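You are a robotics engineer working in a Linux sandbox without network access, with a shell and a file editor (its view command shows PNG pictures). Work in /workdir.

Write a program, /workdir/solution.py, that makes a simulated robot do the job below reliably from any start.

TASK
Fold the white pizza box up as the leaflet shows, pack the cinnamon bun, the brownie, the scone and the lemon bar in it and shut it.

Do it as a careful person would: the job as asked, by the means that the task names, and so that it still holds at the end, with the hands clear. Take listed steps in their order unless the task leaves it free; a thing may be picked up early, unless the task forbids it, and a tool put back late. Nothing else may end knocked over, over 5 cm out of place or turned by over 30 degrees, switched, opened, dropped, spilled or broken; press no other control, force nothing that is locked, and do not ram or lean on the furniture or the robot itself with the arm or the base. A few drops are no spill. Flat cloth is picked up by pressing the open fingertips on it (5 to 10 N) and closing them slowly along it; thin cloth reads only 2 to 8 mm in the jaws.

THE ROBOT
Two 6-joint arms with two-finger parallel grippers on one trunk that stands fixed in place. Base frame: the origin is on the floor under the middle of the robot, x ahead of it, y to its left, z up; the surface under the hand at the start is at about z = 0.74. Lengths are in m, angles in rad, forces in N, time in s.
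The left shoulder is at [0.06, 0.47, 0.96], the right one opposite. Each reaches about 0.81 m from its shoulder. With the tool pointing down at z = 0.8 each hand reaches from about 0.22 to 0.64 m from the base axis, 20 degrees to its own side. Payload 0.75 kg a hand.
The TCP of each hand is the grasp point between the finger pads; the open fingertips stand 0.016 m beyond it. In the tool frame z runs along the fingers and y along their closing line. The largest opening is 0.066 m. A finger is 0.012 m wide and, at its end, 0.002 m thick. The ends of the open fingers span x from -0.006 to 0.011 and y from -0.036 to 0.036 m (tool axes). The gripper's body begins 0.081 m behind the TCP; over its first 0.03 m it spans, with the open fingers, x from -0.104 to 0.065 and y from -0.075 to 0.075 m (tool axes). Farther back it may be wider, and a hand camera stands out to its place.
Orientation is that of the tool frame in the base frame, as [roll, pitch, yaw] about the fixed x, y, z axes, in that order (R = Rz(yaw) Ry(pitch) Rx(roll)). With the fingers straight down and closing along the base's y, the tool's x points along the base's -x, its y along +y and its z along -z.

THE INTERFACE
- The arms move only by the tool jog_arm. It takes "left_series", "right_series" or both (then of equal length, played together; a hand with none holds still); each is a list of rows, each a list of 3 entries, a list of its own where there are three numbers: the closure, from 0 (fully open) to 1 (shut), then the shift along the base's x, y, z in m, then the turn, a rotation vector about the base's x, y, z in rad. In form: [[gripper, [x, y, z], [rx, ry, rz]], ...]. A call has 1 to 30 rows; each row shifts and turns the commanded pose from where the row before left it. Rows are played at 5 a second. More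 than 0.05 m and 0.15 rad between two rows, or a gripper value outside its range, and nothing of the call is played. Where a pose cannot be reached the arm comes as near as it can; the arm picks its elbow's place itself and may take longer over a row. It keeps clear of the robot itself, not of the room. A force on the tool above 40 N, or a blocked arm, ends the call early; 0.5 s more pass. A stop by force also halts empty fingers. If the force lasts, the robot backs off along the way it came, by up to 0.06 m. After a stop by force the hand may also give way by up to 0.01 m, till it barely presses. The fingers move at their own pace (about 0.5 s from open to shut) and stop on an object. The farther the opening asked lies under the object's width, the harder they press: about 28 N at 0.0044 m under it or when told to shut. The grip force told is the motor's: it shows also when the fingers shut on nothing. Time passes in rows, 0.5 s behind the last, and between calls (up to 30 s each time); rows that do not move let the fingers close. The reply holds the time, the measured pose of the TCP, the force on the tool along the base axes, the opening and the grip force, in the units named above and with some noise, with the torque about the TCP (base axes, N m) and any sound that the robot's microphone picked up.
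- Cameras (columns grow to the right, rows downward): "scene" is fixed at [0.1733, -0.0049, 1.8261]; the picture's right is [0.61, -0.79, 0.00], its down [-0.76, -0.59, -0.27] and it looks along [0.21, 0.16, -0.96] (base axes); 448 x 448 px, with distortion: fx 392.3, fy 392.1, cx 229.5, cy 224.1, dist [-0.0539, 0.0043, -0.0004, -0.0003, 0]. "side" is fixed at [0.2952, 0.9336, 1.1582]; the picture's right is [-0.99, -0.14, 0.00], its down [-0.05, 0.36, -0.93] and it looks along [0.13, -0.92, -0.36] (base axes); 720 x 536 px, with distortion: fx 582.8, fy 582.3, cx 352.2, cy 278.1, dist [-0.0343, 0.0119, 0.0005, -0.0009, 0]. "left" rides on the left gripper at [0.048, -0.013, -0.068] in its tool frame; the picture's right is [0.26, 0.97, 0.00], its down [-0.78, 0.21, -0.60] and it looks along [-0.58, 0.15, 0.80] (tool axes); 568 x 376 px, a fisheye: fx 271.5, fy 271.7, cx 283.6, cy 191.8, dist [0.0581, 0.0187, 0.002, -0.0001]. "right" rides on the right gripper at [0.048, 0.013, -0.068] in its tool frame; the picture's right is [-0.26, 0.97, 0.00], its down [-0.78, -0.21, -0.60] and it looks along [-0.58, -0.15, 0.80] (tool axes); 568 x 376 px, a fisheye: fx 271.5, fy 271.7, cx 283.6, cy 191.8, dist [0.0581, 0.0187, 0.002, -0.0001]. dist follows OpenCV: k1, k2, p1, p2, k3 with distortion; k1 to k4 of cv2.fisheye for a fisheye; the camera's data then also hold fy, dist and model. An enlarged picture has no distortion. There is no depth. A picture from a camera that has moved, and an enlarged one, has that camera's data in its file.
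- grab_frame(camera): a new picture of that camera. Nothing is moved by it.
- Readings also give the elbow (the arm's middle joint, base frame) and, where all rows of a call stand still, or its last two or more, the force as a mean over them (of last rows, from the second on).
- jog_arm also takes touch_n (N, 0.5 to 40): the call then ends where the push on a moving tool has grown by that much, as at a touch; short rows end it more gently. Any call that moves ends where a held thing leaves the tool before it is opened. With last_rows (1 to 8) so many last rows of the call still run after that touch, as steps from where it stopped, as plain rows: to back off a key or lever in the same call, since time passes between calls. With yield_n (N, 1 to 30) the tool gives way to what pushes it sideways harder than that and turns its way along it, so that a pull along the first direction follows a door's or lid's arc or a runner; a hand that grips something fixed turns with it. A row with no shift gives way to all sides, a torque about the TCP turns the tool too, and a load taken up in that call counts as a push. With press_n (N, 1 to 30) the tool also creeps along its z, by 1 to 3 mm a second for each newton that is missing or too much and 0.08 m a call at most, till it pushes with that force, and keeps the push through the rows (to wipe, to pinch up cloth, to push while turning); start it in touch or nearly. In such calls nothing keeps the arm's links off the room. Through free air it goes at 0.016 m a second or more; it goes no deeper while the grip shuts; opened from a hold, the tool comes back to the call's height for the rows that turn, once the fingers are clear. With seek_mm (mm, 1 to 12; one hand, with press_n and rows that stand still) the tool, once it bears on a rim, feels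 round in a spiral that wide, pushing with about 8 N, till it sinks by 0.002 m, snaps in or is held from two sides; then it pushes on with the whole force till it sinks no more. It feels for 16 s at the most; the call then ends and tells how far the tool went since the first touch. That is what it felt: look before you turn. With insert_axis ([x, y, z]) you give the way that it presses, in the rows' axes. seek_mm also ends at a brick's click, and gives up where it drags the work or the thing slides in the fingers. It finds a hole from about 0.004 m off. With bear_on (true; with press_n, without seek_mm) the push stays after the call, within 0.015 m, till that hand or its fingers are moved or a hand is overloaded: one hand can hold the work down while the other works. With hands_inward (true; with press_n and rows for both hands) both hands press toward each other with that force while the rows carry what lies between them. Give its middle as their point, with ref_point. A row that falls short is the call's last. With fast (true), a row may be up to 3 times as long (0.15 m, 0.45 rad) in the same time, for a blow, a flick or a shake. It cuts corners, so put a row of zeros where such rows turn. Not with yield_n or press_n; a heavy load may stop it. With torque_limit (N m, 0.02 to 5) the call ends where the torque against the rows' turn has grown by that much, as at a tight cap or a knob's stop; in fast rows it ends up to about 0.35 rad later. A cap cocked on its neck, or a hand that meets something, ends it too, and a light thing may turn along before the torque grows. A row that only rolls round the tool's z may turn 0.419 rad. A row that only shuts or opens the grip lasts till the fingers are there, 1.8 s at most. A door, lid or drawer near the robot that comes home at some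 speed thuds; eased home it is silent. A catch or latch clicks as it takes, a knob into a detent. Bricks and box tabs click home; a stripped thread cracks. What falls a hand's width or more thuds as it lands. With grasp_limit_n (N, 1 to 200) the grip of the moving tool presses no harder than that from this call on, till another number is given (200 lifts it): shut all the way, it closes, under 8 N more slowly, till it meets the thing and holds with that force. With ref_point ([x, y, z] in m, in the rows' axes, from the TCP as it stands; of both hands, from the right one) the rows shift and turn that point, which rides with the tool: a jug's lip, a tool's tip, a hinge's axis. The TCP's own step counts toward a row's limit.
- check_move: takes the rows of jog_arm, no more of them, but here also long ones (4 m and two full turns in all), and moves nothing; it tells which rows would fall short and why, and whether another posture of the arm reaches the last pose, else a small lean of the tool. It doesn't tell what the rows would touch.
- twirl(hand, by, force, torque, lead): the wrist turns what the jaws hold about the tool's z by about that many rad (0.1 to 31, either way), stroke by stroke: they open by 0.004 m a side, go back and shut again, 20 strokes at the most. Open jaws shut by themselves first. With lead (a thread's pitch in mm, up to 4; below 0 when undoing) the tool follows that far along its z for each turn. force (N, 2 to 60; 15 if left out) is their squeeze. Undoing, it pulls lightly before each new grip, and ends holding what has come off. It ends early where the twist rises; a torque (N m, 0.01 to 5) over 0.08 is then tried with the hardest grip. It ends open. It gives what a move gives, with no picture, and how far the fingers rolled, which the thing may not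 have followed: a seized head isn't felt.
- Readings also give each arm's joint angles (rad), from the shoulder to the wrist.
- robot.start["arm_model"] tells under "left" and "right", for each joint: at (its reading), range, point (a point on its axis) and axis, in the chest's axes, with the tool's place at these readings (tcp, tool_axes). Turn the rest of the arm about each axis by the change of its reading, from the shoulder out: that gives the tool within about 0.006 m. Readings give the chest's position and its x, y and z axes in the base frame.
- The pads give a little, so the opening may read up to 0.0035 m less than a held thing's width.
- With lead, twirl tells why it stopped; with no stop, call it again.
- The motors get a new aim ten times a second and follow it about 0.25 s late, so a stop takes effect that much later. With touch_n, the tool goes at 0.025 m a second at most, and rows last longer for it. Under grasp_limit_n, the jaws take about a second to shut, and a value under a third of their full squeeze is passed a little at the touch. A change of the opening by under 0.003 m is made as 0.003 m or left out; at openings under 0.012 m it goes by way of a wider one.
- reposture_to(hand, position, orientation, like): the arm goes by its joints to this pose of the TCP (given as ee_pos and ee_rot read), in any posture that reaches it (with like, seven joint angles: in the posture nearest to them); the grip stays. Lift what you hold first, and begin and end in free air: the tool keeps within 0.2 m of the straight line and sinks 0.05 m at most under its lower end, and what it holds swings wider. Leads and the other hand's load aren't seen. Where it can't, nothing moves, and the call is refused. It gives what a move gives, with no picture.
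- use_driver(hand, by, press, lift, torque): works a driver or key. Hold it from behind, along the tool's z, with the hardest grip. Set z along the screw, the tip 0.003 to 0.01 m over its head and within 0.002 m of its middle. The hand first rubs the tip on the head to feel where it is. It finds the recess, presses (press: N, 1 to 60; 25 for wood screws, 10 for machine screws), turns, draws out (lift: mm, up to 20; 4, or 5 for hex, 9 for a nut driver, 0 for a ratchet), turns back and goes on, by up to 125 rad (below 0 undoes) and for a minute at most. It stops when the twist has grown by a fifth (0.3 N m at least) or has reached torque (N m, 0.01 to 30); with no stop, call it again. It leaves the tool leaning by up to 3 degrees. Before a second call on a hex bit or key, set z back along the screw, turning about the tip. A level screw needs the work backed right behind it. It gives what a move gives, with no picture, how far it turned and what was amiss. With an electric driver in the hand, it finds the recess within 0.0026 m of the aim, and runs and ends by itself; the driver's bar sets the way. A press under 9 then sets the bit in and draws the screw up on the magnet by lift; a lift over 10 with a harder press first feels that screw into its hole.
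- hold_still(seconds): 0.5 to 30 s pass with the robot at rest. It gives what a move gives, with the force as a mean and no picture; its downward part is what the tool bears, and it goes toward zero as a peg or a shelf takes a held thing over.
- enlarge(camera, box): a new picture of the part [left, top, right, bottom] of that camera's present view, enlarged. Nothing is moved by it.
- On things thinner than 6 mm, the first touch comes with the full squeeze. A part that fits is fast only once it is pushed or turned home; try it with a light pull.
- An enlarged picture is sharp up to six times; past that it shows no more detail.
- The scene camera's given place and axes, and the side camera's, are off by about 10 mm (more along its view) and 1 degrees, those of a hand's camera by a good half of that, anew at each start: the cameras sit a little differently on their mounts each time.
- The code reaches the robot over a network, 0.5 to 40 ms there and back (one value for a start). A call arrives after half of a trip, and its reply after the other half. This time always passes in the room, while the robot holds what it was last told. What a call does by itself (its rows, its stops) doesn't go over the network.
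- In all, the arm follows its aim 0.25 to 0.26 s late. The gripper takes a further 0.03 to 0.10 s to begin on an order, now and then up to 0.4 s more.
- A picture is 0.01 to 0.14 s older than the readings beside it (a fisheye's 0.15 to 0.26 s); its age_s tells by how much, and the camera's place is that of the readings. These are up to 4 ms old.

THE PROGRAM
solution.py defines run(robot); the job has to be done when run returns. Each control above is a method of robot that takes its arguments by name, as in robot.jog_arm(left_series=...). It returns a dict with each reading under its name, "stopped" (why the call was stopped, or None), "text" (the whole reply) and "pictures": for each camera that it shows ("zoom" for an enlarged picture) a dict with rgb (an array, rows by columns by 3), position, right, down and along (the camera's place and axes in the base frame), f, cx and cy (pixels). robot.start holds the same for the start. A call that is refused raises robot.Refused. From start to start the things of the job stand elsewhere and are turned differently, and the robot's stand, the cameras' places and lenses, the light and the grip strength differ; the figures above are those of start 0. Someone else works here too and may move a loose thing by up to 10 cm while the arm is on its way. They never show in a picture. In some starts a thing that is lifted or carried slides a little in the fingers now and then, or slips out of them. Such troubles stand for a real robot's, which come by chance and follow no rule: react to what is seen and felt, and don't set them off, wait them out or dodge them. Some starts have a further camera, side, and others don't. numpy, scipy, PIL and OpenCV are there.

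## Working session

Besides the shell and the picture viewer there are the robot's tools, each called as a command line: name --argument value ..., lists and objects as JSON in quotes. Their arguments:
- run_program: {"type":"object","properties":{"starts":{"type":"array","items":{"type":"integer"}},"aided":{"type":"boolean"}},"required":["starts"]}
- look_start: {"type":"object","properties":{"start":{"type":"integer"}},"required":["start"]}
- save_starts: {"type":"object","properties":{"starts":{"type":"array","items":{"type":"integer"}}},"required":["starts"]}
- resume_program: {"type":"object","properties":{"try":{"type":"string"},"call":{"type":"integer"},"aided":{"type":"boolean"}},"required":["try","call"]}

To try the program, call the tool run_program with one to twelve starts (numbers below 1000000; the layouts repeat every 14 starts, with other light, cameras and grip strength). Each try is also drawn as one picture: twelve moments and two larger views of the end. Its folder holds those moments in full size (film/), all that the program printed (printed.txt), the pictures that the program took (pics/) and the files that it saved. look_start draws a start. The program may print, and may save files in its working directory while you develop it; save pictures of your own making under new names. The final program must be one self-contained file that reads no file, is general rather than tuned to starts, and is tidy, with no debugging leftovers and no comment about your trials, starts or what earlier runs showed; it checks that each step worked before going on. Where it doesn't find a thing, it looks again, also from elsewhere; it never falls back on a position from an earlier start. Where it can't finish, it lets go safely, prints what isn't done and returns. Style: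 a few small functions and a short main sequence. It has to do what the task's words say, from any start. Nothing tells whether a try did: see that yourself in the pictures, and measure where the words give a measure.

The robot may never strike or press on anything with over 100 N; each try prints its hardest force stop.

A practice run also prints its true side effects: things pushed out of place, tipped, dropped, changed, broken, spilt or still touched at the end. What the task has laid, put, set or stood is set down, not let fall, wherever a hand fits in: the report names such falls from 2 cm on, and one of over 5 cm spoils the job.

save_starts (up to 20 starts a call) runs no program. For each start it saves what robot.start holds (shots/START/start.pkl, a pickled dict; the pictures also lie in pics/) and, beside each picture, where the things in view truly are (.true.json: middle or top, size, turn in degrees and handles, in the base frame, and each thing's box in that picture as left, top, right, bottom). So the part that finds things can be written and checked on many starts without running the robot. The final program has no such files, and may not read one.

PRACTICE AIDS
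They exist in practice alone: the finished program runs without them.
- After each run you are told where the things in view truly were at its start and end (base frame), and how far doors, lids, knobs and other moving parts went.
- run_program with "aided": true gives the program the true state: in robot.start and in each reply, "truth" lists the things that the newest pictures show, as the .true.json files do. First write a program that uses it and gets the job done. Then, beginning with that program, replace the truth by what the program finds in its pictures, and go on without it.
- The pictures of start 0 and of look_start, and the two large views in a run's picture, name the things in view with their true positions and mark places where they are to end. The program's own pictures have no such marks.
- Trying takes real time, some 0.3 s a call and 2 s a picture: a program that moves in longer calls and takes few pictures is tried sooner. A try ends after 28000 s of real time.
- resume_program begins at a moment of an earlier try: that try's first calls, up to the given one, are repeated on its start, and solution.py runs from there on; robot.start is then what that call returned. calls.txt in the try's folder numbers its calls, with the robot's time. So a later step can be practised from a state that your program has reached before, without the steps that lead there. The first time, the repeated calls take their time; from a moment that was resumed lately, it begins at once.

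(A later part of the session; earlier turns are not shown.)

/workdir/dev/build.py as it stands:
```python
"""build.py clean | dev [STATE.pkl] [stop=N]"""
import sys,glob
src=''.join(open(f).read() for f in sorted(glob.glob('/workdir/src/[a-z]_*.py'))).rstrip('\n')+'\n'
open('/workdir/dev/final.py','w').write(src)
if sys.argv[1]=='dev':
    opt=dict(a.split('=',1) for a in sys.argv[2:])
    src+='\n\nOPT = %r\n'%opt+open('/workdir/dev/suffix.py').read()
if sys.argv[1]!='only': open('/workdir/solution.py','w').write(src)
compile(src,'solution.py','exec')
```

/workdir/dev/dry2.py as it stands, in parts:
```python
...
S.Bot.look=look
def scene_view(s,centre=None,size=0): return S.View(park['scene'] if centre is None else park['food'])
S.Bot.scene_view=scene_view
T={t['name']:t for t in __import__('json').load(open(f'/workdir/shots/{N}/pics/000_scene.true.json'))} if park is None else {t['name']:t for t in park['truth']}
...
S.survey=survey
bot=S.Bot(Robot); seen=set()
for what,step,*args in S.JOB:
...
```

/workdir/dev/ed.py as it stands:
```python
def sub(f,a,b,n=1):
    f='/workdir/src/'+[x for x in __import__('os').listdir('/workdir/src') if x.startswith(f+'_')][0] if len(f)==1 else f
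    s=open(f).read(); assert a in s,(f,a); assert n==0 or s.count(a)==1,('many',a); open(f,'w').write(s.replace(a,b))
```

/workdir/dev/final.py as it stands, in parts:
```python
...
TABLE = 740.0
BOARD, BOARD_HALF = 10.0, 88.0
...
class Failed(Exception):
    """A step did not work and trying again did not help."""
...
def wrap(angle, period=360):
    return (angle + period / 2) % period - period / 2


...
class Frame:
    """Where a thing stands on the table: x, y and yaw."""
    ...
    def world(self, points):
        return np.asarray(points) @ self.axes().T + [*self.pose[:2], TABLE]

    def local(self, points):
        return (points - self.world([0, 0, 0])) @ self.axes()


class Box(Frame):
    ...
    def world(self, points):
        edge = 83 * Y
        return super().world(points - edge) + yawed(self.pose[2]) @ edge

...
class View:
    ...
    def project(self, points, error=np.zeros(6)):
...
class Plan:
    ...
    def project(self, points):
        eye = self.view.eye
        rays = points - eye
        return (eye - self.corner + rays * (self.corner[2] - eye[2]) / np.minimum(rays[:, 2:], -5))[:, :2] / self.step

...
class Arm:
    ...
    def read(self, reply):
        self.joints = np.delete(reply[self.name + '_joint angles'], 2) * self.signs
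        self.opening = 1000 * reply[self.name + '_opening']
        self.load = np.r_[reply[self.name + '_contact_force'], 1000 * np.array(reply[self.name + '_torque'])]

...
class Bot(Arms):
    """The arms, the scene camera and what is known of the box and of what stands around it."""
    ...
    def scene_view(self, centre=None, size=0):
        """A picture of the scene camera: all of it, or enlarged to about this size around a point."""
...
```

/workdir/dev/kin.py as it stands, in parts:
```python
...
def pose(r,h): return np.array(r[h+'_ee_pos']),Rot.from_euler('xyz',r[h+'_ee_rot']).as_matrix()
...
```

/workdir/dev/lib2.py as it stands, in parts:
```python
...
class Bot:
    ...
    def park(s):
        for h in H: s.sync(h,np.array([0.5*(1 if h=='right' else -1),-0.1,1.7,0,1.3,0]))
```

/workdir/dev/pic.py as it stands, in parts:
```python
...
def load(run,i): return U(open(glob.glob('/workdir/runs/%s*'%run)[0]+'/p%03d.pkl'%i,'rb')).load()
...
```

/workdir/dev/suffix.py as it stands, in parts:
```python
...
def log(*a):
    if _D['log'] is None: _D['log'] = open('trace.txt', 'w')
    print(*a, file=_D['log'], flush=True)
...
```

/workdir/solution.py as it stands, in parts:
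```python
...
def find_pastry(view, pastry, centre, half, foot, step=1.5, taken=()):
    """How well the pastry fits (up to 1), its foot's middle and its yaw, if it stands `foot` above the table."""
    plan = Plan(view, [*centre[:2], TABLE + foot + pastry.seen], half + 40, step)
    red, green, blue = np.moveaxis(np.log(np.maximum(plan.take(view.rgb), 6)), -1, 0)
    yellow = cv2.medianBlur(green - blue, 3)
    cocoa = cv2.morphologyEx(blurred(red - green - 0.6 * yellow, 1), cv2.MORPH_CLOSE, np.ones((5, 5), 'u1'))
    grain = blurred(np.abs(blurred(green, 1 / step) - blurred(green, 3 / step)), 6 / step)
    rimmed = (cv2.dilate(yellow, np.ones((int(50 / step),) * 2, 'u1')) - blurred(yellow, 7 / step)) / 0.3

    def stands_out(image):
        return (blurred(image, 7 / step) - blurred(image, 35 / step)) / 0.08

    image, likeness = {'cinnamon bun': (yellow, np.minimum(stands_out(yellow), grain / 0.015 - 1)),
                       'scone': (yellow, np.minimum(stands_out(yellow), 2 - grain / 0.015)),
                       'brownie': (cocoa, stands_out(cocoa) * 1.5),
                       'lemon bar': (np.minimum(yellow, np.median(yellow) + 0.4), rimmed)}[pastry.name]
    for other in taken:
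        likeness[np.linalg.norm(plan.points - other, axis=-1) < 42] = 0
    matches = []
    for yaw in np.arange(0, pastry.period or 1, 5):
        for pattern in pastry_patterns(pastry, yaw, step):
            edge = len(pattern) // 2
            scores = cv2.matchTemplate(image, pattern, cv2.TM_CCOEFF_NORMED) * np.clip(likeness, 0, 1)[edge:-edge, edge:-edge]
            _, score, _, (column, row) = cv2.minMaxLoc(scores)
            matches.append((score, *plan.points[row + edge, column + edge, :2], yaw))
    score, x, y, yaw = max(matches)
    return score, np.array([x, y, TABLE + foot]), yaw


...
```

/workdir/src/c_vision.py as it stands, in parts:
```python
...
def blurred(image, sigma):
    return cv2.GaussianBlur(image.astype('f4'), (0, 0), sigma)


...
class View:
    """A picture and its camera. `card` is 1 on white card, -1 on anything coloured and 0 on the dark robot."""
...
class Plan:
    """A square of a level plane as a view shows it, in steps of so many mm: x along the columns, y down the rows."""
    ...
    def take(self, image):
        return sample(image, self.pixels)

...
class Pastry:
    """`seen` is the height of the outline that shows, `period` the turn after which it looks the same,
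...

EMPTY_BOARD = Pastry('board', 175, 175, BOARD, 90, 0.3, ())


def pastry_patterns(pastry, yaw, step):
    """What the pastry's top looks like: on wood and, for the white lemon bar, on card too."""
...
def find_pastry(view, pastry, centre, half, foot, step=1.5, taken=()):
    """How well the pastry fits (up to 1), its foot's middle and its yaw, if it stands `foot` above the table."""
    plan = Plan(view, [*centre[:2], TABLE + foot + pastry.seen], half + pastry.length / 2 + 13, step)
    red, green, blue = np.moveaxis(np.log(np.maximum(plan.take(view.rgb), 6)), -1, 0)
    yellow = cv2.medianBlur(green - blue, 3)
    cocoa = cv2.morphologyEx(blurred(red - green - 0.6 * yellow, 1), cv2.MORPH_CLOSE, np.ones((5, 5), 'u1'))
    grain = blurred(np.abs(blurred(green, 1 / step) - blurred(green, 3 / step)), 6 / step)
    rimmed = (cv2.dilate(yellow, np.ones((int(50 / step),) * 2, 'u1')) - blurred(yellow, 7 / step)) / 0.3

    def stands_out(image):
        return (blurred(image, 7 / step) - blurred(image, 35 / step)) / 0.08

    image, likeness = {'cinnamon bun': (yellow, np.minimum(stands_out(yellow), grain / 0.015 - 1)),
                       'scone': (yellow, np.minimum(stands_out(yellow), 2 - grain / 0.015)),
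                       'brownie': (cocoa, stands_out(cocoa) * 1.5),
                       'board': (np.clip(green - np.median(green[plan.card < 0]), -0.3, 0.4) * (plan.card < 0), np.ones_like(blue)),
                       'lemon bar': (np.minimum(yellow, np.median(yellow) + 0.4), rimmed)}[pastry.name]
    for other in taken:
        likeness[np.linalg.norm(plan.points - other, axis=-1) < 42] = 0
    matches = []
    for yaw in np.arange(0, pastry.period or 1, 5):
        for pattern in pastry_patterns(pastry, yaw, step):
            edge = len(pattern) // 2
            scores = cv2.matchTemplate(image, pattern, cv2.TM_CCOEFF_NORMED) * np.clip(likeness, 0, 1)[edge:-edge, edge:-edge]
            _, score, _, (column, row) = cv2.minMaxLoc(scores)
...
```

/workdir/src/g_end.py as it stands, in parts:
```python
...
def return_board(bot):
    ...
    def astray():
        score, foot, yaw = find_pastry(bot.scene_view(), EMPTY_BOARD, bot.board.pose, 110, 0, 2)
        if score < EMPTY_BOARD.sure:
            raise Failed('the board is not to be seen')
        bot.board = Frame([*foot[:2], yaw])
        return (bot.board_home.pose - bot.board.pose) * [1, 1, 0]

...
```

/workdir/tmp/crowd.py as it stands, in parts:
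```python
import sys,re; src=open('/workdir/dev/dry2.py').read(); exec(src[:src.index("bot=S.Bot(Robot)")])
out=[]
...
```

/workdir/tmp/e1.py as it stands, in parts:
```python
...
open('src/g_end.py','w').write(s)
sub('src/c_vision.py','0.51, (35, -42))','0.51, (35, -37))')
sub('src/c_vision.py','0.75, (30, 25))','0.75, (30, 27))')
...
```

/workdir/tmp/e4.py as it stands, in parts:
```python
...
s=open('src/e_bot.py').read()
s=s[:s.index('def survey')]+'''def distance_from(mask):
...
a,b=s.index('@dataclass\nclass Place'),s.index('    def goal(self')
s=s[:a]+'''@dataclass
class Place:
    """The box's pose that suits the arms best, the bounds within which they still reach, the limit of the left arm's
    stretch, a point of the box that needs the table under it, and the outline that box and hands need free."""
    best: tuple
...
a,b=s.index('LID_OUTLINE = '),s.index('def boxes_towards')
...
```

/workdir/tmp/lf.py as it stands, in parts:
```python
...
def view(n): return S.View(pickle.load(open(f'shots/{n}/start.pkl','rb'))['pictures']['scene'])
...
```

```bash
cd /workdir && python3 - <<'EOF'
import sys; sys.path.append('dev')
from ed import sub
sub('c', """                       'board': (np.clip(green - np.median(green[plan.card < 0]), -0.3, 0.4) * (plan.card < 0), np.ones_like(blue)),
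""", "")
sub('c', "half + pastry.length / 2 + 13, step)", "half + 40, step)")
sub('c', """EMPTY_BOARD = Pastry('board', 175, 175, BOARD, 90, 0.3, ())


""", "")
open('src/c_vision.py','a').write('''def find_board(view, near):
    """The board within 11 cm of where it is expected, by its edges: it is paler than the table."""
    plan = Plan(view, [*near.pose[:2], TABLE + BOARD], 240, 2)
    green = np.log(np.maximum(plan.take(view.rgb[..., 1]), 6))
    edges = np.clip(green - blurred(green, 4), -0.05, 0.05) / 0.05
    matches = []
    for yaw in near.pose[2] + np.arange(-30, 31, 2):
        square = np.abs(Frame([*near.pose[:2], yaw]).local(plan.points[55:-55, 55:-55])[..., :2]).max(-1) < BOARD_HALF
        pattern = square - blurred(square, 4)
        _, score, _, spot = cv2.minMaxLoc(cv2.matchTemplate(edges, pattern / np.abs(pattern).sum(), cv2.TM_CCORR))
        matches.append((score, *(near.pose[:2] + 2 * (np.array(spot) - 55)), yaw))
    if max(matches)[0] < 0.3:
        raise Failed('the board is not to be seen')
    return Frame(max(matches)[1:])


''')
sub('g', """        score, foot, yaw = find_pastry(bot.scene_view(), EMPTY_BOARD, bot.board.pose, 110, 0, 2)
        if score < EMPTY_BOARD.sure:
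            raise Failed('the board is not to be seen')
        bot.board = Frame([*foot[:2], yaw])
""", """        bot.board = find_board(bot.scene_view(), bot.board)
""")
EOF
python3 dev/build.py only; cat > tmp/brd.py <<'EOF'
import sys,glob,re,time; sys.path.append('dev')
import numpy as np, cv2, pic, final as S
_m=cv2.minMaxLoc; sc=[]
def m(a): r=_m(a); sc.append(r[1]); return r
cv2.minMaxLoc=m
for d in sorted(glob.glob('runs/06[3467]*/trace.txt')):
    L=open(d).read(); d=d[:-10]
    if 'JOB 4' not in L: continue
    k=int(re.findall(r'pic (\d+) call \d+ scene survey',L[L.index('JOB 3'):])[0]); r=pic.load(d[5:],k)
    v=S.View(r['p']); v.eye,v.axes=r['scene']; T={t['name']:t for t in r['truth']}
    c=np.mean([1000*np.array(T[p.name]['centre']) for p in S.PASTRIES],0); sc.clear()
    try: b=S.find_board(v,S.Frame([*(c[:2]+[40,-55]),T['cinnamon bun']['yaw']+11])).pose
    except S.Failed: b=np.zeros(3)
    print(d[5:],'%.2f/%.2f'%(max(sc),max(sc[:5]+sc[-12:])),(b-c)[:2].round(),S.wrap(b[2]-T['cinnamon bun']['yaw'],90))
EOF
python3 tmp/brd.py | paste - - -
```

```text
063_start32 0.52/0.14 [-4.  1.] -1.0	063_start33 0.51/0.15 [4. 5.] 1.0	063_start34 0.55/0.18 [6. 1.] -1.0
063_start35 0.52/0.17 [4. 1.] -1.0	063_start39 0.50/0.25 [ 4. -3.] -1.0	063_start41 0.51/0.16 [4. 3.] 1.0
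063_start44 0.52/0.14 [-4.  5.] -1.0	064_start35 0.53/0.16 [4. 1.] -1.0	064_start41 0.52/0.16 [4. 3.] 1.0
064_start42 0.48/0.19 [10. -3.] -1.0	066_start23 0.55/0.32 [-2.  1.] 1.0	066_start26 0.53/0.16 [ 0. -3.] -1.0
067_start36 0.56/0.26 [-6. -1.] -1.0	067_start45 0.52/0.16 [-2.  1.] -1.0	067_start46 0.50/0.15 [-4.  1.] -1.0
067_start47 0.51/0.16 [4. 5.] -1.0	067_start48 0.58/0.21 [ 6. -3.] -1.0	067_start49 0.54/0.14 [4. 1.] -1.0
```

```bash
cd /workdir && python3 - <<'EOF'
import sys; sys.path.append('dev')
from ed import sub
sub('c', "if max(matches)[0] < 0.3:", "if max(matches)[0] < 0.36:")
sub('dev/dry2.py', "bot=S.Bot(Robot); seen=set()", """_push=S.push_board
def push_board(bot,arm,way):
    sh=way[-1]-way[0]; sh=sh*(1-35/np.linalg.norm(sh)); names=['bun board']+[p.name for p in S.PASTRIES]; keep={n:T.pop(n) for n in names if n in T}
    _push(bot,arm,way); print('   push',way[0],way[-1])
    if arm.name=='right':
        im=park['scene']['rgb']=np.array(park['scene']['rgb']); px=bot.scene.project(bot.board.world(100*S.SQUARE)); c=bot.scene.project(np.array([600,-130,740.])).astype(int)
        cv2.fillConvexPoly(im,px.astype('i4'),im[c[1],c[0]].tolist()); bot.map=None
    for n,t in keep.items(): T[n]=dict(t,centre=list(np.array(t['centre'])+sh/1000))
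S.push_board=push_board
S.find_board=lambda view,near:S.Frame([*(1000*np.array(T['bun board']['centre'][:2])),T['bun board']['yaw']])
_slide=S.slide
def slide(bot,goal):
    _slide(bot,goal)
    if verbose: print('   slid to',bot.box.pose)
S.slide=slide
bot=S.Bot(Robot); seen=set()""")
sub('dev/dry2.py', "def scene_view(s,centre=None,size=0): return S.View(park['scene'] if centre is None else park['food'])", """def scene_view(s,centre=None,size=0):
    v=S.View(park['scene'] if centre is None else park['food']); v.eye,v.axes=s.scene.eye,s.scene.axes; return v""")
EOF
python3 dev/build.py only; python3 dev/dry2.py 10 v | cut -c1-220
```

```text
find the blank             True [ 370. -252.  -65.] 0s
   place [428. -80.  -4.] [41.6]   place [416. -47.  -6.] [61.1]   place [ 369. -102.  -13.] [81.4]   place [366. -36.   1.] [61.2]   place [366. -84.   6.] [53.6]
slide the blank into reach FAILED the right hand cannot reach [432. -85. 756.] @[('place_blank', 1541), ('make_room', 992)] [ 370. -252.  -65.] 4s l el2.20 p1.51 r1.4..1.4 r el1.90 p0.10 r1.5..1.7
   left - - - - - - - - - -
   right 158/25 148/23 205/58 160/51 142/63 161/24 146/48 264/104 252/104 212/54
calibrate the arms         True [ 370. -252.  -65.] 53s -5:f-/platform:82 l el2.20 p1.51 r1.4..1.4 r el1.91 p0.14 r-2.9..2.9
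place the blank            FAILED the right hand cannot reach [432. -85. 756.] @[('place_blank', 1541), ('make_room', 992)] [ 370. -252.  -65.] 4s l el2.20 p1.51 r1.4..1.4 r el1.90 p0.10 r1.5..1.7
   slid to [428. -80. -65.]
   slid to [428. -80. -40.]
   slid to [428. -80. -15.]
fold the near side wall    True [428. -80. -15.] 66s l el0.74 p0.33 r-0.7..1.5 r el1.42 p0.19 r1.6..3.0
   slid to [428. -84.  -8.]
fold the far side wall     True [428. -84.  -8.] 53s l el0.84 p0.63 r1.0..1.9 r el0.74 p0.66 r0.6..2.5
fold the far back ear      True [428. -84.  -8.] 34s l el1.08 p0.78 r1.3..1.5 r el1.23 p0.79 r1.7..2.3
fold the near back ear     True [428. -84.  -8.] 34s l el1.08 p0.78 r1.3..1.5 r el1.70 p0.48 r1.7..2.5
   slid to [416. -47.  -6.]
fold the far front ear     True [416. -47.  -6.] 41s l el0.80 p0.71 r1.2..1.5 r el1.41 p0.69 r1.7..2.4
fold the near front ear    True [416. -47.  -6.] 33s l el1.47 p0.47 r1.3..1.7 r el1.41 p0.73 r1.7..2.3
raise the front wall       True [416. -47.  -6.] 36s 12:f-/fish:1162 l el1.30 p0.68 r-0.5..1.6 r el1.33 p0.61 r1.7..2.8
roll the front wall over   True [416. -47.  -6.] 41s 13:f-/fish:1176 l el0.95 p0.56 r-1.0..1.4 r el1.44 p0.57 r1.7..2.3
raise the back wall        True [ 369. -102.  -13.] 38s -9:r:d405/leaflet:1260 14:fish/platform:1260 l el1.00 p0.67 r-0.9..1.3 r el1.96 p0.79 r-1.3..1.7
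turn the far wing in       True [ 369. -102.  -13.] 20s l el1.16 p0.87 r-0.8..-0.8 r el1.58 p0.63 r1.7..2.6
turn the near wing in      True [ 369. -102.  -13.] 34s l el1.26 p0.63 r-0.8..-0.7 r el2.03 p0.68 r-0.8..1.7
turn the flap in           True [ 369. -102.  -13.] 23s 0:swr1310:f+/flap l el1.00 p0.72 r-0.9..-0.8 r el2.12 p0.41 r0.1..1.7
crease the far wing        True [417. -30.  -8.] 34s l el1.00 p0.91 r-0.9..-0.9 r el1.53 p0.45 r-0.9..1.7
crease the near wing       True [417. -30.  -8.] 30s r el1.55 p0.66 r-1.1..1.7
stand the lid up           True [ 369. -102.  -13.] 30s -12:r:d405/leaflet:1363 l el1.00 p0.76 r-0.9..-0.8 r el2.04 p0.60 r-1.4..1.7Traceback (most recent call last):
  File "/workdir/dev/dry2.py", line 125, in <module>
    try: ok=step(bot,*args)
            ~~~~^^^^^^^^^^^
  File "/workdir/dev/dry2.py", line 90, in pack
    f,y=locate(bot,p); n=[0]; W['food']=(9,p.name)
        ~~~~~~^^^^^^^
  File "/workdir/dev/dry2.py", line 88, in locate
    t=T[p.name]; return placed.get(p.name,np.r_[np.array(t['centre'][:2])*1000,750]),t['yaw']
      ~^^^^^^^^
KeyError: 'cinnamon bun'
```

```bash
cd /workdir && wc -l src/*.py && cat src/a_base.py src/b_box.py
```

```text
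   68 src/a_base.py
  121 src/b_box.py
  226 src/c_vision.py
  240 src/d_arms.py
  195 src/e_bot.py
  525 src/f_steps.py
  204 src/g_end.py
 1579 total
"""Fold the pizza box, pack the four pastries and shut the lid.

Lengths are in mm and forces in N. Angles are in degrees, except joint angles and rotation vectors.
In the box's own frame X runs across the tray, Y towards its front wall and Z up from the table.
"""
import re
from dataclasses import dataclass, field, replace

import cv2
import numpy as np
from scipy.optimize import differential_evolution, least_squares
from scipy.spatial.transform import Rotation

TABLE = 740.0
BOARD, BOARD_HALF = 10.0, 88.0
SQUARE = np.array([(1, 1, 0), (1, -1, 0), (-1, -1, 0), (-1, 1, 0)])
X, Y, Z = np.eye(3)


class Failed(Exception):
    """A step did not work and trying again did not help."""


def sin(degrees):
    return np.sin(np.radians(degrees))


def cos(degrees):
    return np.cos(np.radians(degrees))


def unit(vector):
    return np.asarray(vector, float) / np.linalg.norm(vector)


def wrap(angle, period=360):
    return (angle + period / 2) % period - period / 2


def bearing(vector):
    return np.degrees(np.arctan2(vector[1], vector[0]))


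def turn(vector):
    """The matrix of a rotation vector."""
    return cv2.Rodrigues(np.asarray(vector, float))[0]


def turn_vector(matrix):
    return Rotation.from_matrix(matrix).as_rotvec()


def yawed(degrees):
    return turn(np.radians(degrees) * Z)


def tool_axes(along, closing):
    """The tool frame with these directions of the fingers and of their closing line."""
    along = unit(along)
    closing = unit(closing - along * np.dot(closing, along))
    return np.c_[np.cross(closing, along), closing, along]


def leaning(x, y, closing=X):
    """Fingers down, but with their tips ahead towards X and Y by these angles."""
    return tool_axes([sin(x) / cos(x), sin(y) / cos(y), -1], closing)


# ---------------------------------------------------------------- the box

CARD = 3.0
NEAR, FAR = -1, 1
FRONT, BACK = 1, -1


def named(kind, side, end=None):
    return ' '.join([{NEAR: 'near', FAR: 'far'}[side]] + ([{FRONT: 'front', BACK: 'back'}[end]] if end else []) + [kind])


def blank_panels():
    """Each panel of the flat blank: its parent, its hinge's offset, its outward direction and its outline."""
    def mirrored(*half):
        return np.array([*half, *[(-x, y) for x, y in half[::-1]]])

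    panels = {
        'floor': (None, 0, Y, mirrored((76.6, 81.6), (76.6, -81.6))),
        'front': ('floor', 81.6, Y, mirrored((78.1, 132.6), (78.1, 81.6))),
        'rim': ('front', 132.6, Y, mirrored((73.7, 139.4), (73.7, 132.6))),
        'inner': ('rim', 139.4, Y, mirrored((24, 187.9), (27, 190.9), (57, 190.9), (60, 187.9), (70.9, 187.9),
                                            (73.7, 139.4))),
        'back': ('floor', 81.6, -Y, mirrored((76.6, -81.6), (76.6, -132.4))),
        'lid': ('back', 132.4, -Y, mirrored((72.4, -132.4), (72.4, -285))),
        'flap': ('lid', 285, -Y, mirrored((67.7, -285), (55.5, -329.4)))}
    wall = np.array([(76.6, 78.2), (127.6, 78.2), (127.6, -78.2), (76.6, -78.2)])
    ear = np.array([(79.7, 137.5), (115.6, 137.5), (125.7, 117.3), (125.7, 78.2), (79.7, 78.2)])
    wing = np.array([(72.4, -139.3), (80, -141.1), (88.5, -146.4), (96, -154.5), (105.5, -168.3), (115.1, -186.6),
                     (115.1, -263.3), (72.4, -280.1)])[::-1]
    for side in (NEAR, FAR):
        panels[named('side', side)] = ('floor', 76.6, side * X, (wall * (side, 1))[::side])
        panels[named('wing', side)] = ('lid', 72.2, side * X, (wing * (side, 1))[::-side])
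        for end in (FRONT, BACK):
            panels[named('ear', side, end)] = (named('side', side), 78.2, end * Y, (ear * (side, end))[::side * end])
    return panels


PANELS = blank_panels()


def on_blank(point):
    return any(cv2.pointPolygonTest(outline.astype('f4'), tuple(point), False) >= 0 for *_, outline in PANELS.values())


def edges_of(outline):
    """Start, run and outward normal of each edge of an outline."""
    run = np.roll(outline, -1, 0) - outline
    return outline, run, run[:, ::-1] * (-1, 1) / np.linalg.norm(run, axis=1)[:, None]


def blank_border():
    """Points along the upper edge of the flat blank's border, and their outward normals."""
    points, normals = [], []
    for *_, outline in PANELS.values():
        for start, run, normal in zip(*edges_of(outline)):
            length = np.linalg.norm(run)
            for point in [start + run * u / length for u in np.arange(3, length - 2, 4)]:
                if not any(on_blank(point + gap * normal) for gap in (1, 4, 8)):
                    points.append([*point, CARD])
                    normals.append([*normal, 0])
    return np.array(points), np.array(normals)


BORDER, BORDER_NORMALS = blank_border()
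CUT_EDGES = {name: [k for k, (start, run, normal) in enumerate(zip(*edges_of(outline)))
                    if not on_blank(start + run / 2 + 0.8 * normal)] for name, (*_, outline) in PANELS.items()}


class Frame:
    """Where a thing stands on the table: x, y and yaw."""

    def __init__(self, pose):
        self.pose = np.array(pose, float)

    def axes(self):
        return yawed(self.pose[2])

    def world(self, points):
        return np.asarray(points) @ self.axes().T + [*self.pose[:2], TABLE]

    def local(self, points):
        return (points - self.world([0, 0, 0])) @ self.axes()


class Box(Frame):
    """The box: its pose, how far it is tipped over its front edge and how its creases are bent."""

    def __init__(self, pose):
        super().__init__(pose)
        self.tip = 0.0
        self.angle = dict.fromkeys(PANELS, 0.0)

    def altered(self, pose=None, **angles):
        other = Box(self.pose if pose is None else pose)
        other.tip = angles.pop('tip', self.tip)
        other.angle = {**self.angle, **angles}
        return other

    def axes(self):
        return yawed(self.pose[2]) @ turn(-np.radians(self.tip) * X)

    def world(self, points):
        edge = 83 * Y
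        return super().world(points - edge) + yawed(self.pose[2]) @ edge

    def frames(self):
        """For each panel, the rotation and shift that take the flat blank's points into the box's frame."""
        frames = {'floor': (np.eye(3), np.zeros(3))}
        for name, (parent, offset, out, _) in PANELS.items():
            if parent:
                hinge = offset * out + CARD / 2 * Z
                bend = turn(np.radians(self.angle[name]) * np.array([out[1], -out[0], 0]))
                rotation, shift = frames[parent]
                frames[name] = rotation @ bend, rotation @ (hinge - bend @ hinge) + shift
        return frames

    def on(self, panel, point):
        rotation, shift = self.frames()[panel]
        return rotation @ point + shift
```

```bash
cd /workdir && cat src/c_vision.py
```

```text
# ---------------------------------------------------------------- vision

def blurred(image, sigma):
    return cv2.GaussianBlur(image.astype('f4'), (0, 0), sigma)


def sample(image, pixels):
    pixels = np.clip(pixels, -1e4, 1e4).astype('f4')
    return cv2.remap(image, pixels[..., 0], pixels[..., 1], cv2.INTER_LINEAR)


class View:
    """A picture and its camera. `card` is 1 on white card, -1 on anything coloured and 0 on the dark robot."""

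    def __init__(self, picture):
        self.lens = picture
        self.eye = 1000 * np.array(picture['position'])
        self.axes = Rotation.from_matrix(np.c_[picture['right'], picture['down'], picture['along']]).as_matrix()
        self.rgb = blurred(picture['rgb'], 0.7) + 6
        blue = self.rgb[..., 2]
        warmth = np.log(self.rgb[..., 0] / blue)
        palest_wood = max(0.3, np.percentile(warmth, 4) + 0.27)
        wood = (warmth > palest_wood) & (warmth < palest_wood + 0.47)
        wood |= not wood.any()
        self.warmth = warmth - np.median(warmth[wood])
        card = np.clip(np.minimum(-0.24 - self.warmth, self.warmth + 0.95) / 0.1, -1, 1)
        self.card = np.minimum(card, np.clip((blue / np.median(blue[wood]) - 1.0) / 0.25, 0, 1))

    def project(self, points, error=np.zeros(6)):
        x, y, z = np.moveaxis((points - self.eye - error[:3]) @ turn(error[3:]) @ self.axes, -1, 0)
        lens, k, off = self.lens, self.lens.get('dist'), np.hypot(x, y) + 1e-9
        if lens.get('model') == 'fisheye':
            angle = np.arctan2(off, z)
            radius = angle * np.polyval([k[3], k[2], k[1], k[0], 1], np.minimum(angle, 1.3) ** 2)
        else:
            radius = off / np.maximum(z, 1)
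            if k is not None:
                radius = radius * np.polyval([k[1], k[0], 1], np.minimum(radius, 1) ** 2)
        return np.stack([lens['cx'] + lens['f'] * radius * x / off,
                         lens['cy'] + lens.get('fy', lens['f']) * radius * y / off], -1)

    def border_in_picture(self, points, outward, reach):
        """Where the card really ends near these border points: pixels, normals and which of them were found."""
        pixels = self.project(points)
        normals = (self.project(points + np.cross(outward, Z)) - pixels)[:, ::-1] * (1, -1)
        normals *= np.sign(np.sum(normals * (self.project(points + outward) - pixels), 1))[:, None]
        normals /= np.linalg.norm(normals, axis=1)[:, None] + 1e-9
        steps = np.arange(-reach - 3, reach + 3.1, 0.5)
        line = pixels[:, None] + steps[:, None] * normals[:, None]
        card, blue = sample(self.card, line), sample(self.rgb[..., 2], line)
        steps, drop = steps[6:-6], blue[:, 5:-7] - blue[:, 7:-5]
        strength = drop * (card[:, :-12] > 0.5) * (card[:, 12:] < -0.5) * np.exp(-0.5 * (steps / reach) ** 2)
        rows, best = np.arange(len(points)), np.clip(strength.argmax(1), 1, len(steps) - 2)
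        before, peak, after = (drop[rows, best + k] for k in (-1, 0, 1))
        offset = steps[best] + np.clip(0.25 * (before - after) / (before - 2 * peak + after - 1e-6), -0.5, 0.5)
        return pixels + offset[:, None] * normals, normals, strength[rows, best] > 3

    def align(self, box, reaches):
        """Correct the camera's place by the flat blank's border. Tells whether enough of that fits."""
        points, outward = box.world(BORDER), BORDER_NORMALS @ box.axes().T
        for reach in reaches:
            pixels, normals, found = self.border_in_picture(points, outward, reach)

            def misfit(error):
                across = np.sum((self.project(points[found], error) - pixels[found]) * normals[found], 1)
                return np.r_[across, error[:3] * 0.02, error[3:] * 10]

            fit = least_squares(misfit, np.zeros(6), loss='cauchy', f_scale=reach / 6, x_scale=[200] * 3 + [1] * 3, max_nfev=20)
            self.eye, self.axes = self.eye + fit.x[:3], turn(fit.x[3:]) @ self.axes
        fitting = outward[found][np.abs(fit.fun[:-6]) < 1]
        self.quality = len(fitting), found.sum(), np.linalg.eigvalsh(fitting.T @ fitting)[1], np.median(np.abs(fit.fun[:-6]))
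        return len(fitting) > max(60, 0.8 * found.sum()) and np.linalg.eigvalsh(fitting.T @ fitting)[1] > 12


class Plan:
    """A square of a level plane as a view shows it, in steps of so many mm: x along the columns, y down the rows."""

    def __init__(self, view, centre, half, step):
        self.view, self.step = view, step
        self.corner = np.array(centre, float) - [half, half, 0]
        y, x = np.mgrid[0:2 * half:step, 0:2 * half:step]
        self.points = self.corner + np.stack([x, y, 0 * x], -1)
        self.pixels = view.project(self.points)
        self.card = self.take(view.card)

    def take(self, image):
        return sample(image, self.pixels)

    def project(self, points):
        eye = self.view.eye
        rays = points - eye
        return (eye - self.corner + rays * (self.corner[2] - eye[2]) / np.minimum(rays[:, 2:], -5))[:, :2] / self.step

    def draw(self, box):
        """The box's white faces and, in black, its cut edges."""
        image = np.zeros(self.card.shape, 'u1')
        axes, origin, layers = box.axes(), box.world([0, 0, 0]), []
        for name, (rotation, shift) in box.frames().items():
            rotation = axes @ rotation
            under = PANELS[name][3] @ rotation[:, :2].T + axes @ shift + origin
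            faces = np.array([under, under + CARD * rotation[:, 2]])
            layers.append((under[:, 2].mean(), name, faces, int(rotation[:, 2] @ (self.view.eye - under[0]) > 0)))
        for _, name, faces, seen in sorted(layers, key=lambda layer: layer[0]):
            faces = np.round(16 * self.project(faces.reshape(-1, 3))).astype('i4').reshape(2, -1, 2)
            strips = np.stack([faces[0], np.roll(faces[0], -1, 0), np.roll(faces[1], -1, 0), faces[1]], 1)
            for k, strip in enumerate(strips):
                cv2.fillConvexPoly(image, strip, 0 if k in CUT_EDGES[name] else 1, cv2.LINE_8, 4)
            cv2.fillPoly(image, [faces[seen]], 1, cv2.LINE_8, 4)
        return image

    def support(self, box):
        """The area of card that the box explains, less what it wrongly covers."""
        return float(np.vdot(self.draw(box).astype('f4'), self.card)) * self.step ** 2

    def mismatch(self, box):
        """The share of the box's outline along which the picture contradicts it."""
        drawn = blurred(cv2.morphologyEx(self.draw(box), cv2.MORPH_CLOSE, np.ones((7, 7), 'u1')), 4 / self.step)
        band = (np.abs(drawn - 0.5) > 0.15) & (np.abs(drawn - 0.5) < 0.45)
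        agreement = (np.sign(drawn - 0.5) * self.card)[band]
        return (np.sum(agreement < -0.5) + 30) / (np.sum(np.abs(agreement) > 0.5) + 30)


def search_box(view, box, half, yaws):
    """The box moved to where its outline fits best, within so many mm and among these yaws."""
    plan = Plan(view, [*box.pose[:2], TABLE], half + 400, 5)
    matches = []
    for yaw in yaws:
        drawn = plan.draw(box.altered([*box.pose[:2], yaw])).astype('f4')
        pattern = drawn - 0.8 * cv2.dilate(drawn, np.ones((9, 9), 'u1'))
        margin = half // 5
        _, score, _, spot = cv2.minMaxLoc(cv2.matchTemplate(plan.card, pattern[margin:-margin, margin:-margin], cv2.TM_CCORR))
        matches.append((score, *(box.pose[:2] + 5 * (np.array(spot) - margin)), yaw))
    return box.altered(max(matches)[1:])


def fit_box(plan, box, ranges, slack=20):
    """Fit the box's pose, and the creases that have a range given, to the plan. What is hidden stays as expected."""
    expected = np.r_[box.pose, [np.clip(box.angle[name], low + 1, high - 1) for name, (low, high) in ranges.items()]]
    bounds = [(value - room, value + room) for value, room in zip(box.pose, (slack, slack, slack / 2))]

    def model(values):
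        return box.altered(values[:3], **dict(zip(ranges, values[3:])))

    def cost(values):
        return np.abs(values - expected).sum() - plan.support(model(values))

    best = differential_evolution(cost, bounds + list(ranges.values()), x0=expected, popsize=7, maxiter=40,
                                  mutation=(0.4, 0.9), tol=0, atol=4, seed=0, polish=False).x
    for k, (low, high) in enumerate(ranges.values(), 3):
        best = min([best] + [np.r_[best[:k], angle, best[k + 1:]] for angle in np.arange(low, high, 1.5)], key=cost)
    return model(best)


@dataclass
class Pastry:
    """`seen` is the height of the outline that shows, `period` the turn after which it looks the same,
    `sure` the least score at which it counts as found and `spot` its place in the tray."""
    name: str
    length: float
    width: float
    seen: float
    period: float
    sure: float
    spot: tuple


PASTRIES = [Pastry('cinnamon bun', 54, 54, 8, 0, 0.62, (-26, -42)), Pastry('lemon bar', 56, 38, 17, 180, 0.51, (35, -37)),
            Pastry('brownie', 48, 48, 12, 90, 0.6, (-30, 25)), Pastry('scone', 49, 49, 23, 0, 0.75, (30, 27))]


def pastry_patterns(pastry, yaw, step):
    """What the pastry's top looks like: on wood and, for the white lemon bar, on card too."""
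    reach = int((pastry.length / 2 + 8) / step)
    y, x = step * np.mgrid[-reach:reach + 1, -reach:reach + 1]
    along, across = x * cos(yaw) + y * sin(yaw), y * cos(yaw) - x * sin(yaw)
    outside = (np.maximum(abs(along) - pastry.length / 2, abs(across) - pastry.width / 2) if pastry.period
               else np.hypot(x, y) - pastry.width / 2 + 2 * (pastry.name == 'scone'))
    top, icing = (np.clip(0.5 - (outside + inset) / step, 0, 1).astype('f4') for inset in (0, 2.5))
    return [top - 2 * icing, top - icing] if pastry.name == 'lemon bar' else [top]


def find_pastry(view, pastry, centre, half, foot, step=1.5, taken=()):
    """How well the pastry fits (up to 1), its foot's middle and its yaw, if it stands `foot` above the table."""
    plan = Plan(view, [*centre[:2], TABLE + foot + pastry.seen], half + 40, step)
    red, green, blue = np.moveaxis(np.log(np.maximum(plan.take(view.rgb), 6)), -1, 0)
    yellow = cv2.medianBlur(green - blue, 3)
    cocoa = cv2.morphologyEx(blurred(red - green - 0.6 * yellow, 1), cv2.MORPH_CLOSE, np.ones((5, 5), 'u1'))
    grain = blurred(np.abs(blurred(green, 1 / step) - blurred(green, 3 / step)), 6 / step)
    rimmed = (cv2.dilate(yellow, np.ones((int(50 / step),) * 2, 'u1')) - blurred(yellow, 7 / step)) / 0.3

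    def stands_out(image):
        return (blurred(image, 7 / step) - blurred(image, 35 / step)) / 0.08

    image, likeness = {'cinnamon bun': (yellow, np.minimum(stands_out(yellow), grain / 0.015 - 1)),
                       'scone': (yellow, np.minimum(stands_out(yellow), 2 - grain / 0.015)),
                       'brownie': (cocoa, stands_out(cocoa) * 1.5),
                       'lemon bar': (np.minimum(yellow, np.median(yellow) + 0.4), rimmed)}[pastry.name]
    for other in taken:
        likeness[np.linalg.norm(plan.points - other, axis=-1) < 42] = 0
    matches = []
    for yaw in np.arange(0, pastry.period or 1, 5):
        for pattern in pastry_patterns(pastry, yaw, step):
            edge = len(pattern) // 2
            scores = cv2.matchTemplate(image, pattern, cv2.TM_CCOEFF_NORMED) * np.clip(likeness, 0, 1)[edge:-edge, edge:-edge]
            _, score, _, (column, row) = cv2.minMaxLoc(scores)
            matches.append((score, *plan.points[row + edge, column + edge, :2], yaw))
    score, x, y, yaw = max(matches)
    return score, np.array([x, y, TABLE + foot]), yaw


def find_board(view, near):
    """The board within 11 cm of where it is expected, by its edges: it is paler than the table."""
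    plan = Plan(view, [*near.pose[:2], TABLE + BOARD], 240, 2)
    green = np.log(np.maximum(plan.take(view.rgb[..., 1]), 6))
    edges = np.clip(green - blurred(green, 4), -0.05, 0.05) / 0.05
    matches = []
    for yaw in near.pose[2] + np.arange(-30, 31, 2):
        square = np.abs(Frame([*near.pose[:2], yaw]).local(plan.points[55:-55, 55:-55])[..., :2]).max(-1) < BOARD_HALF
        pattern = square - blurred(square, 4)
        _, score, _, spot = cv2.minMaxLoc(cv2.matchTemplate(edges, pattern / np.abs(pattern).sum(), cv2.TM_CCORR))
        matches.append((score, *(near.pose[:2] + 2 * (np.array(spot) - 55)), yaw))
    if max(matches)[0] < 0.36:
        raise Failed('the board is not to be seen')
    return Frame(max(matches)[1:])
```

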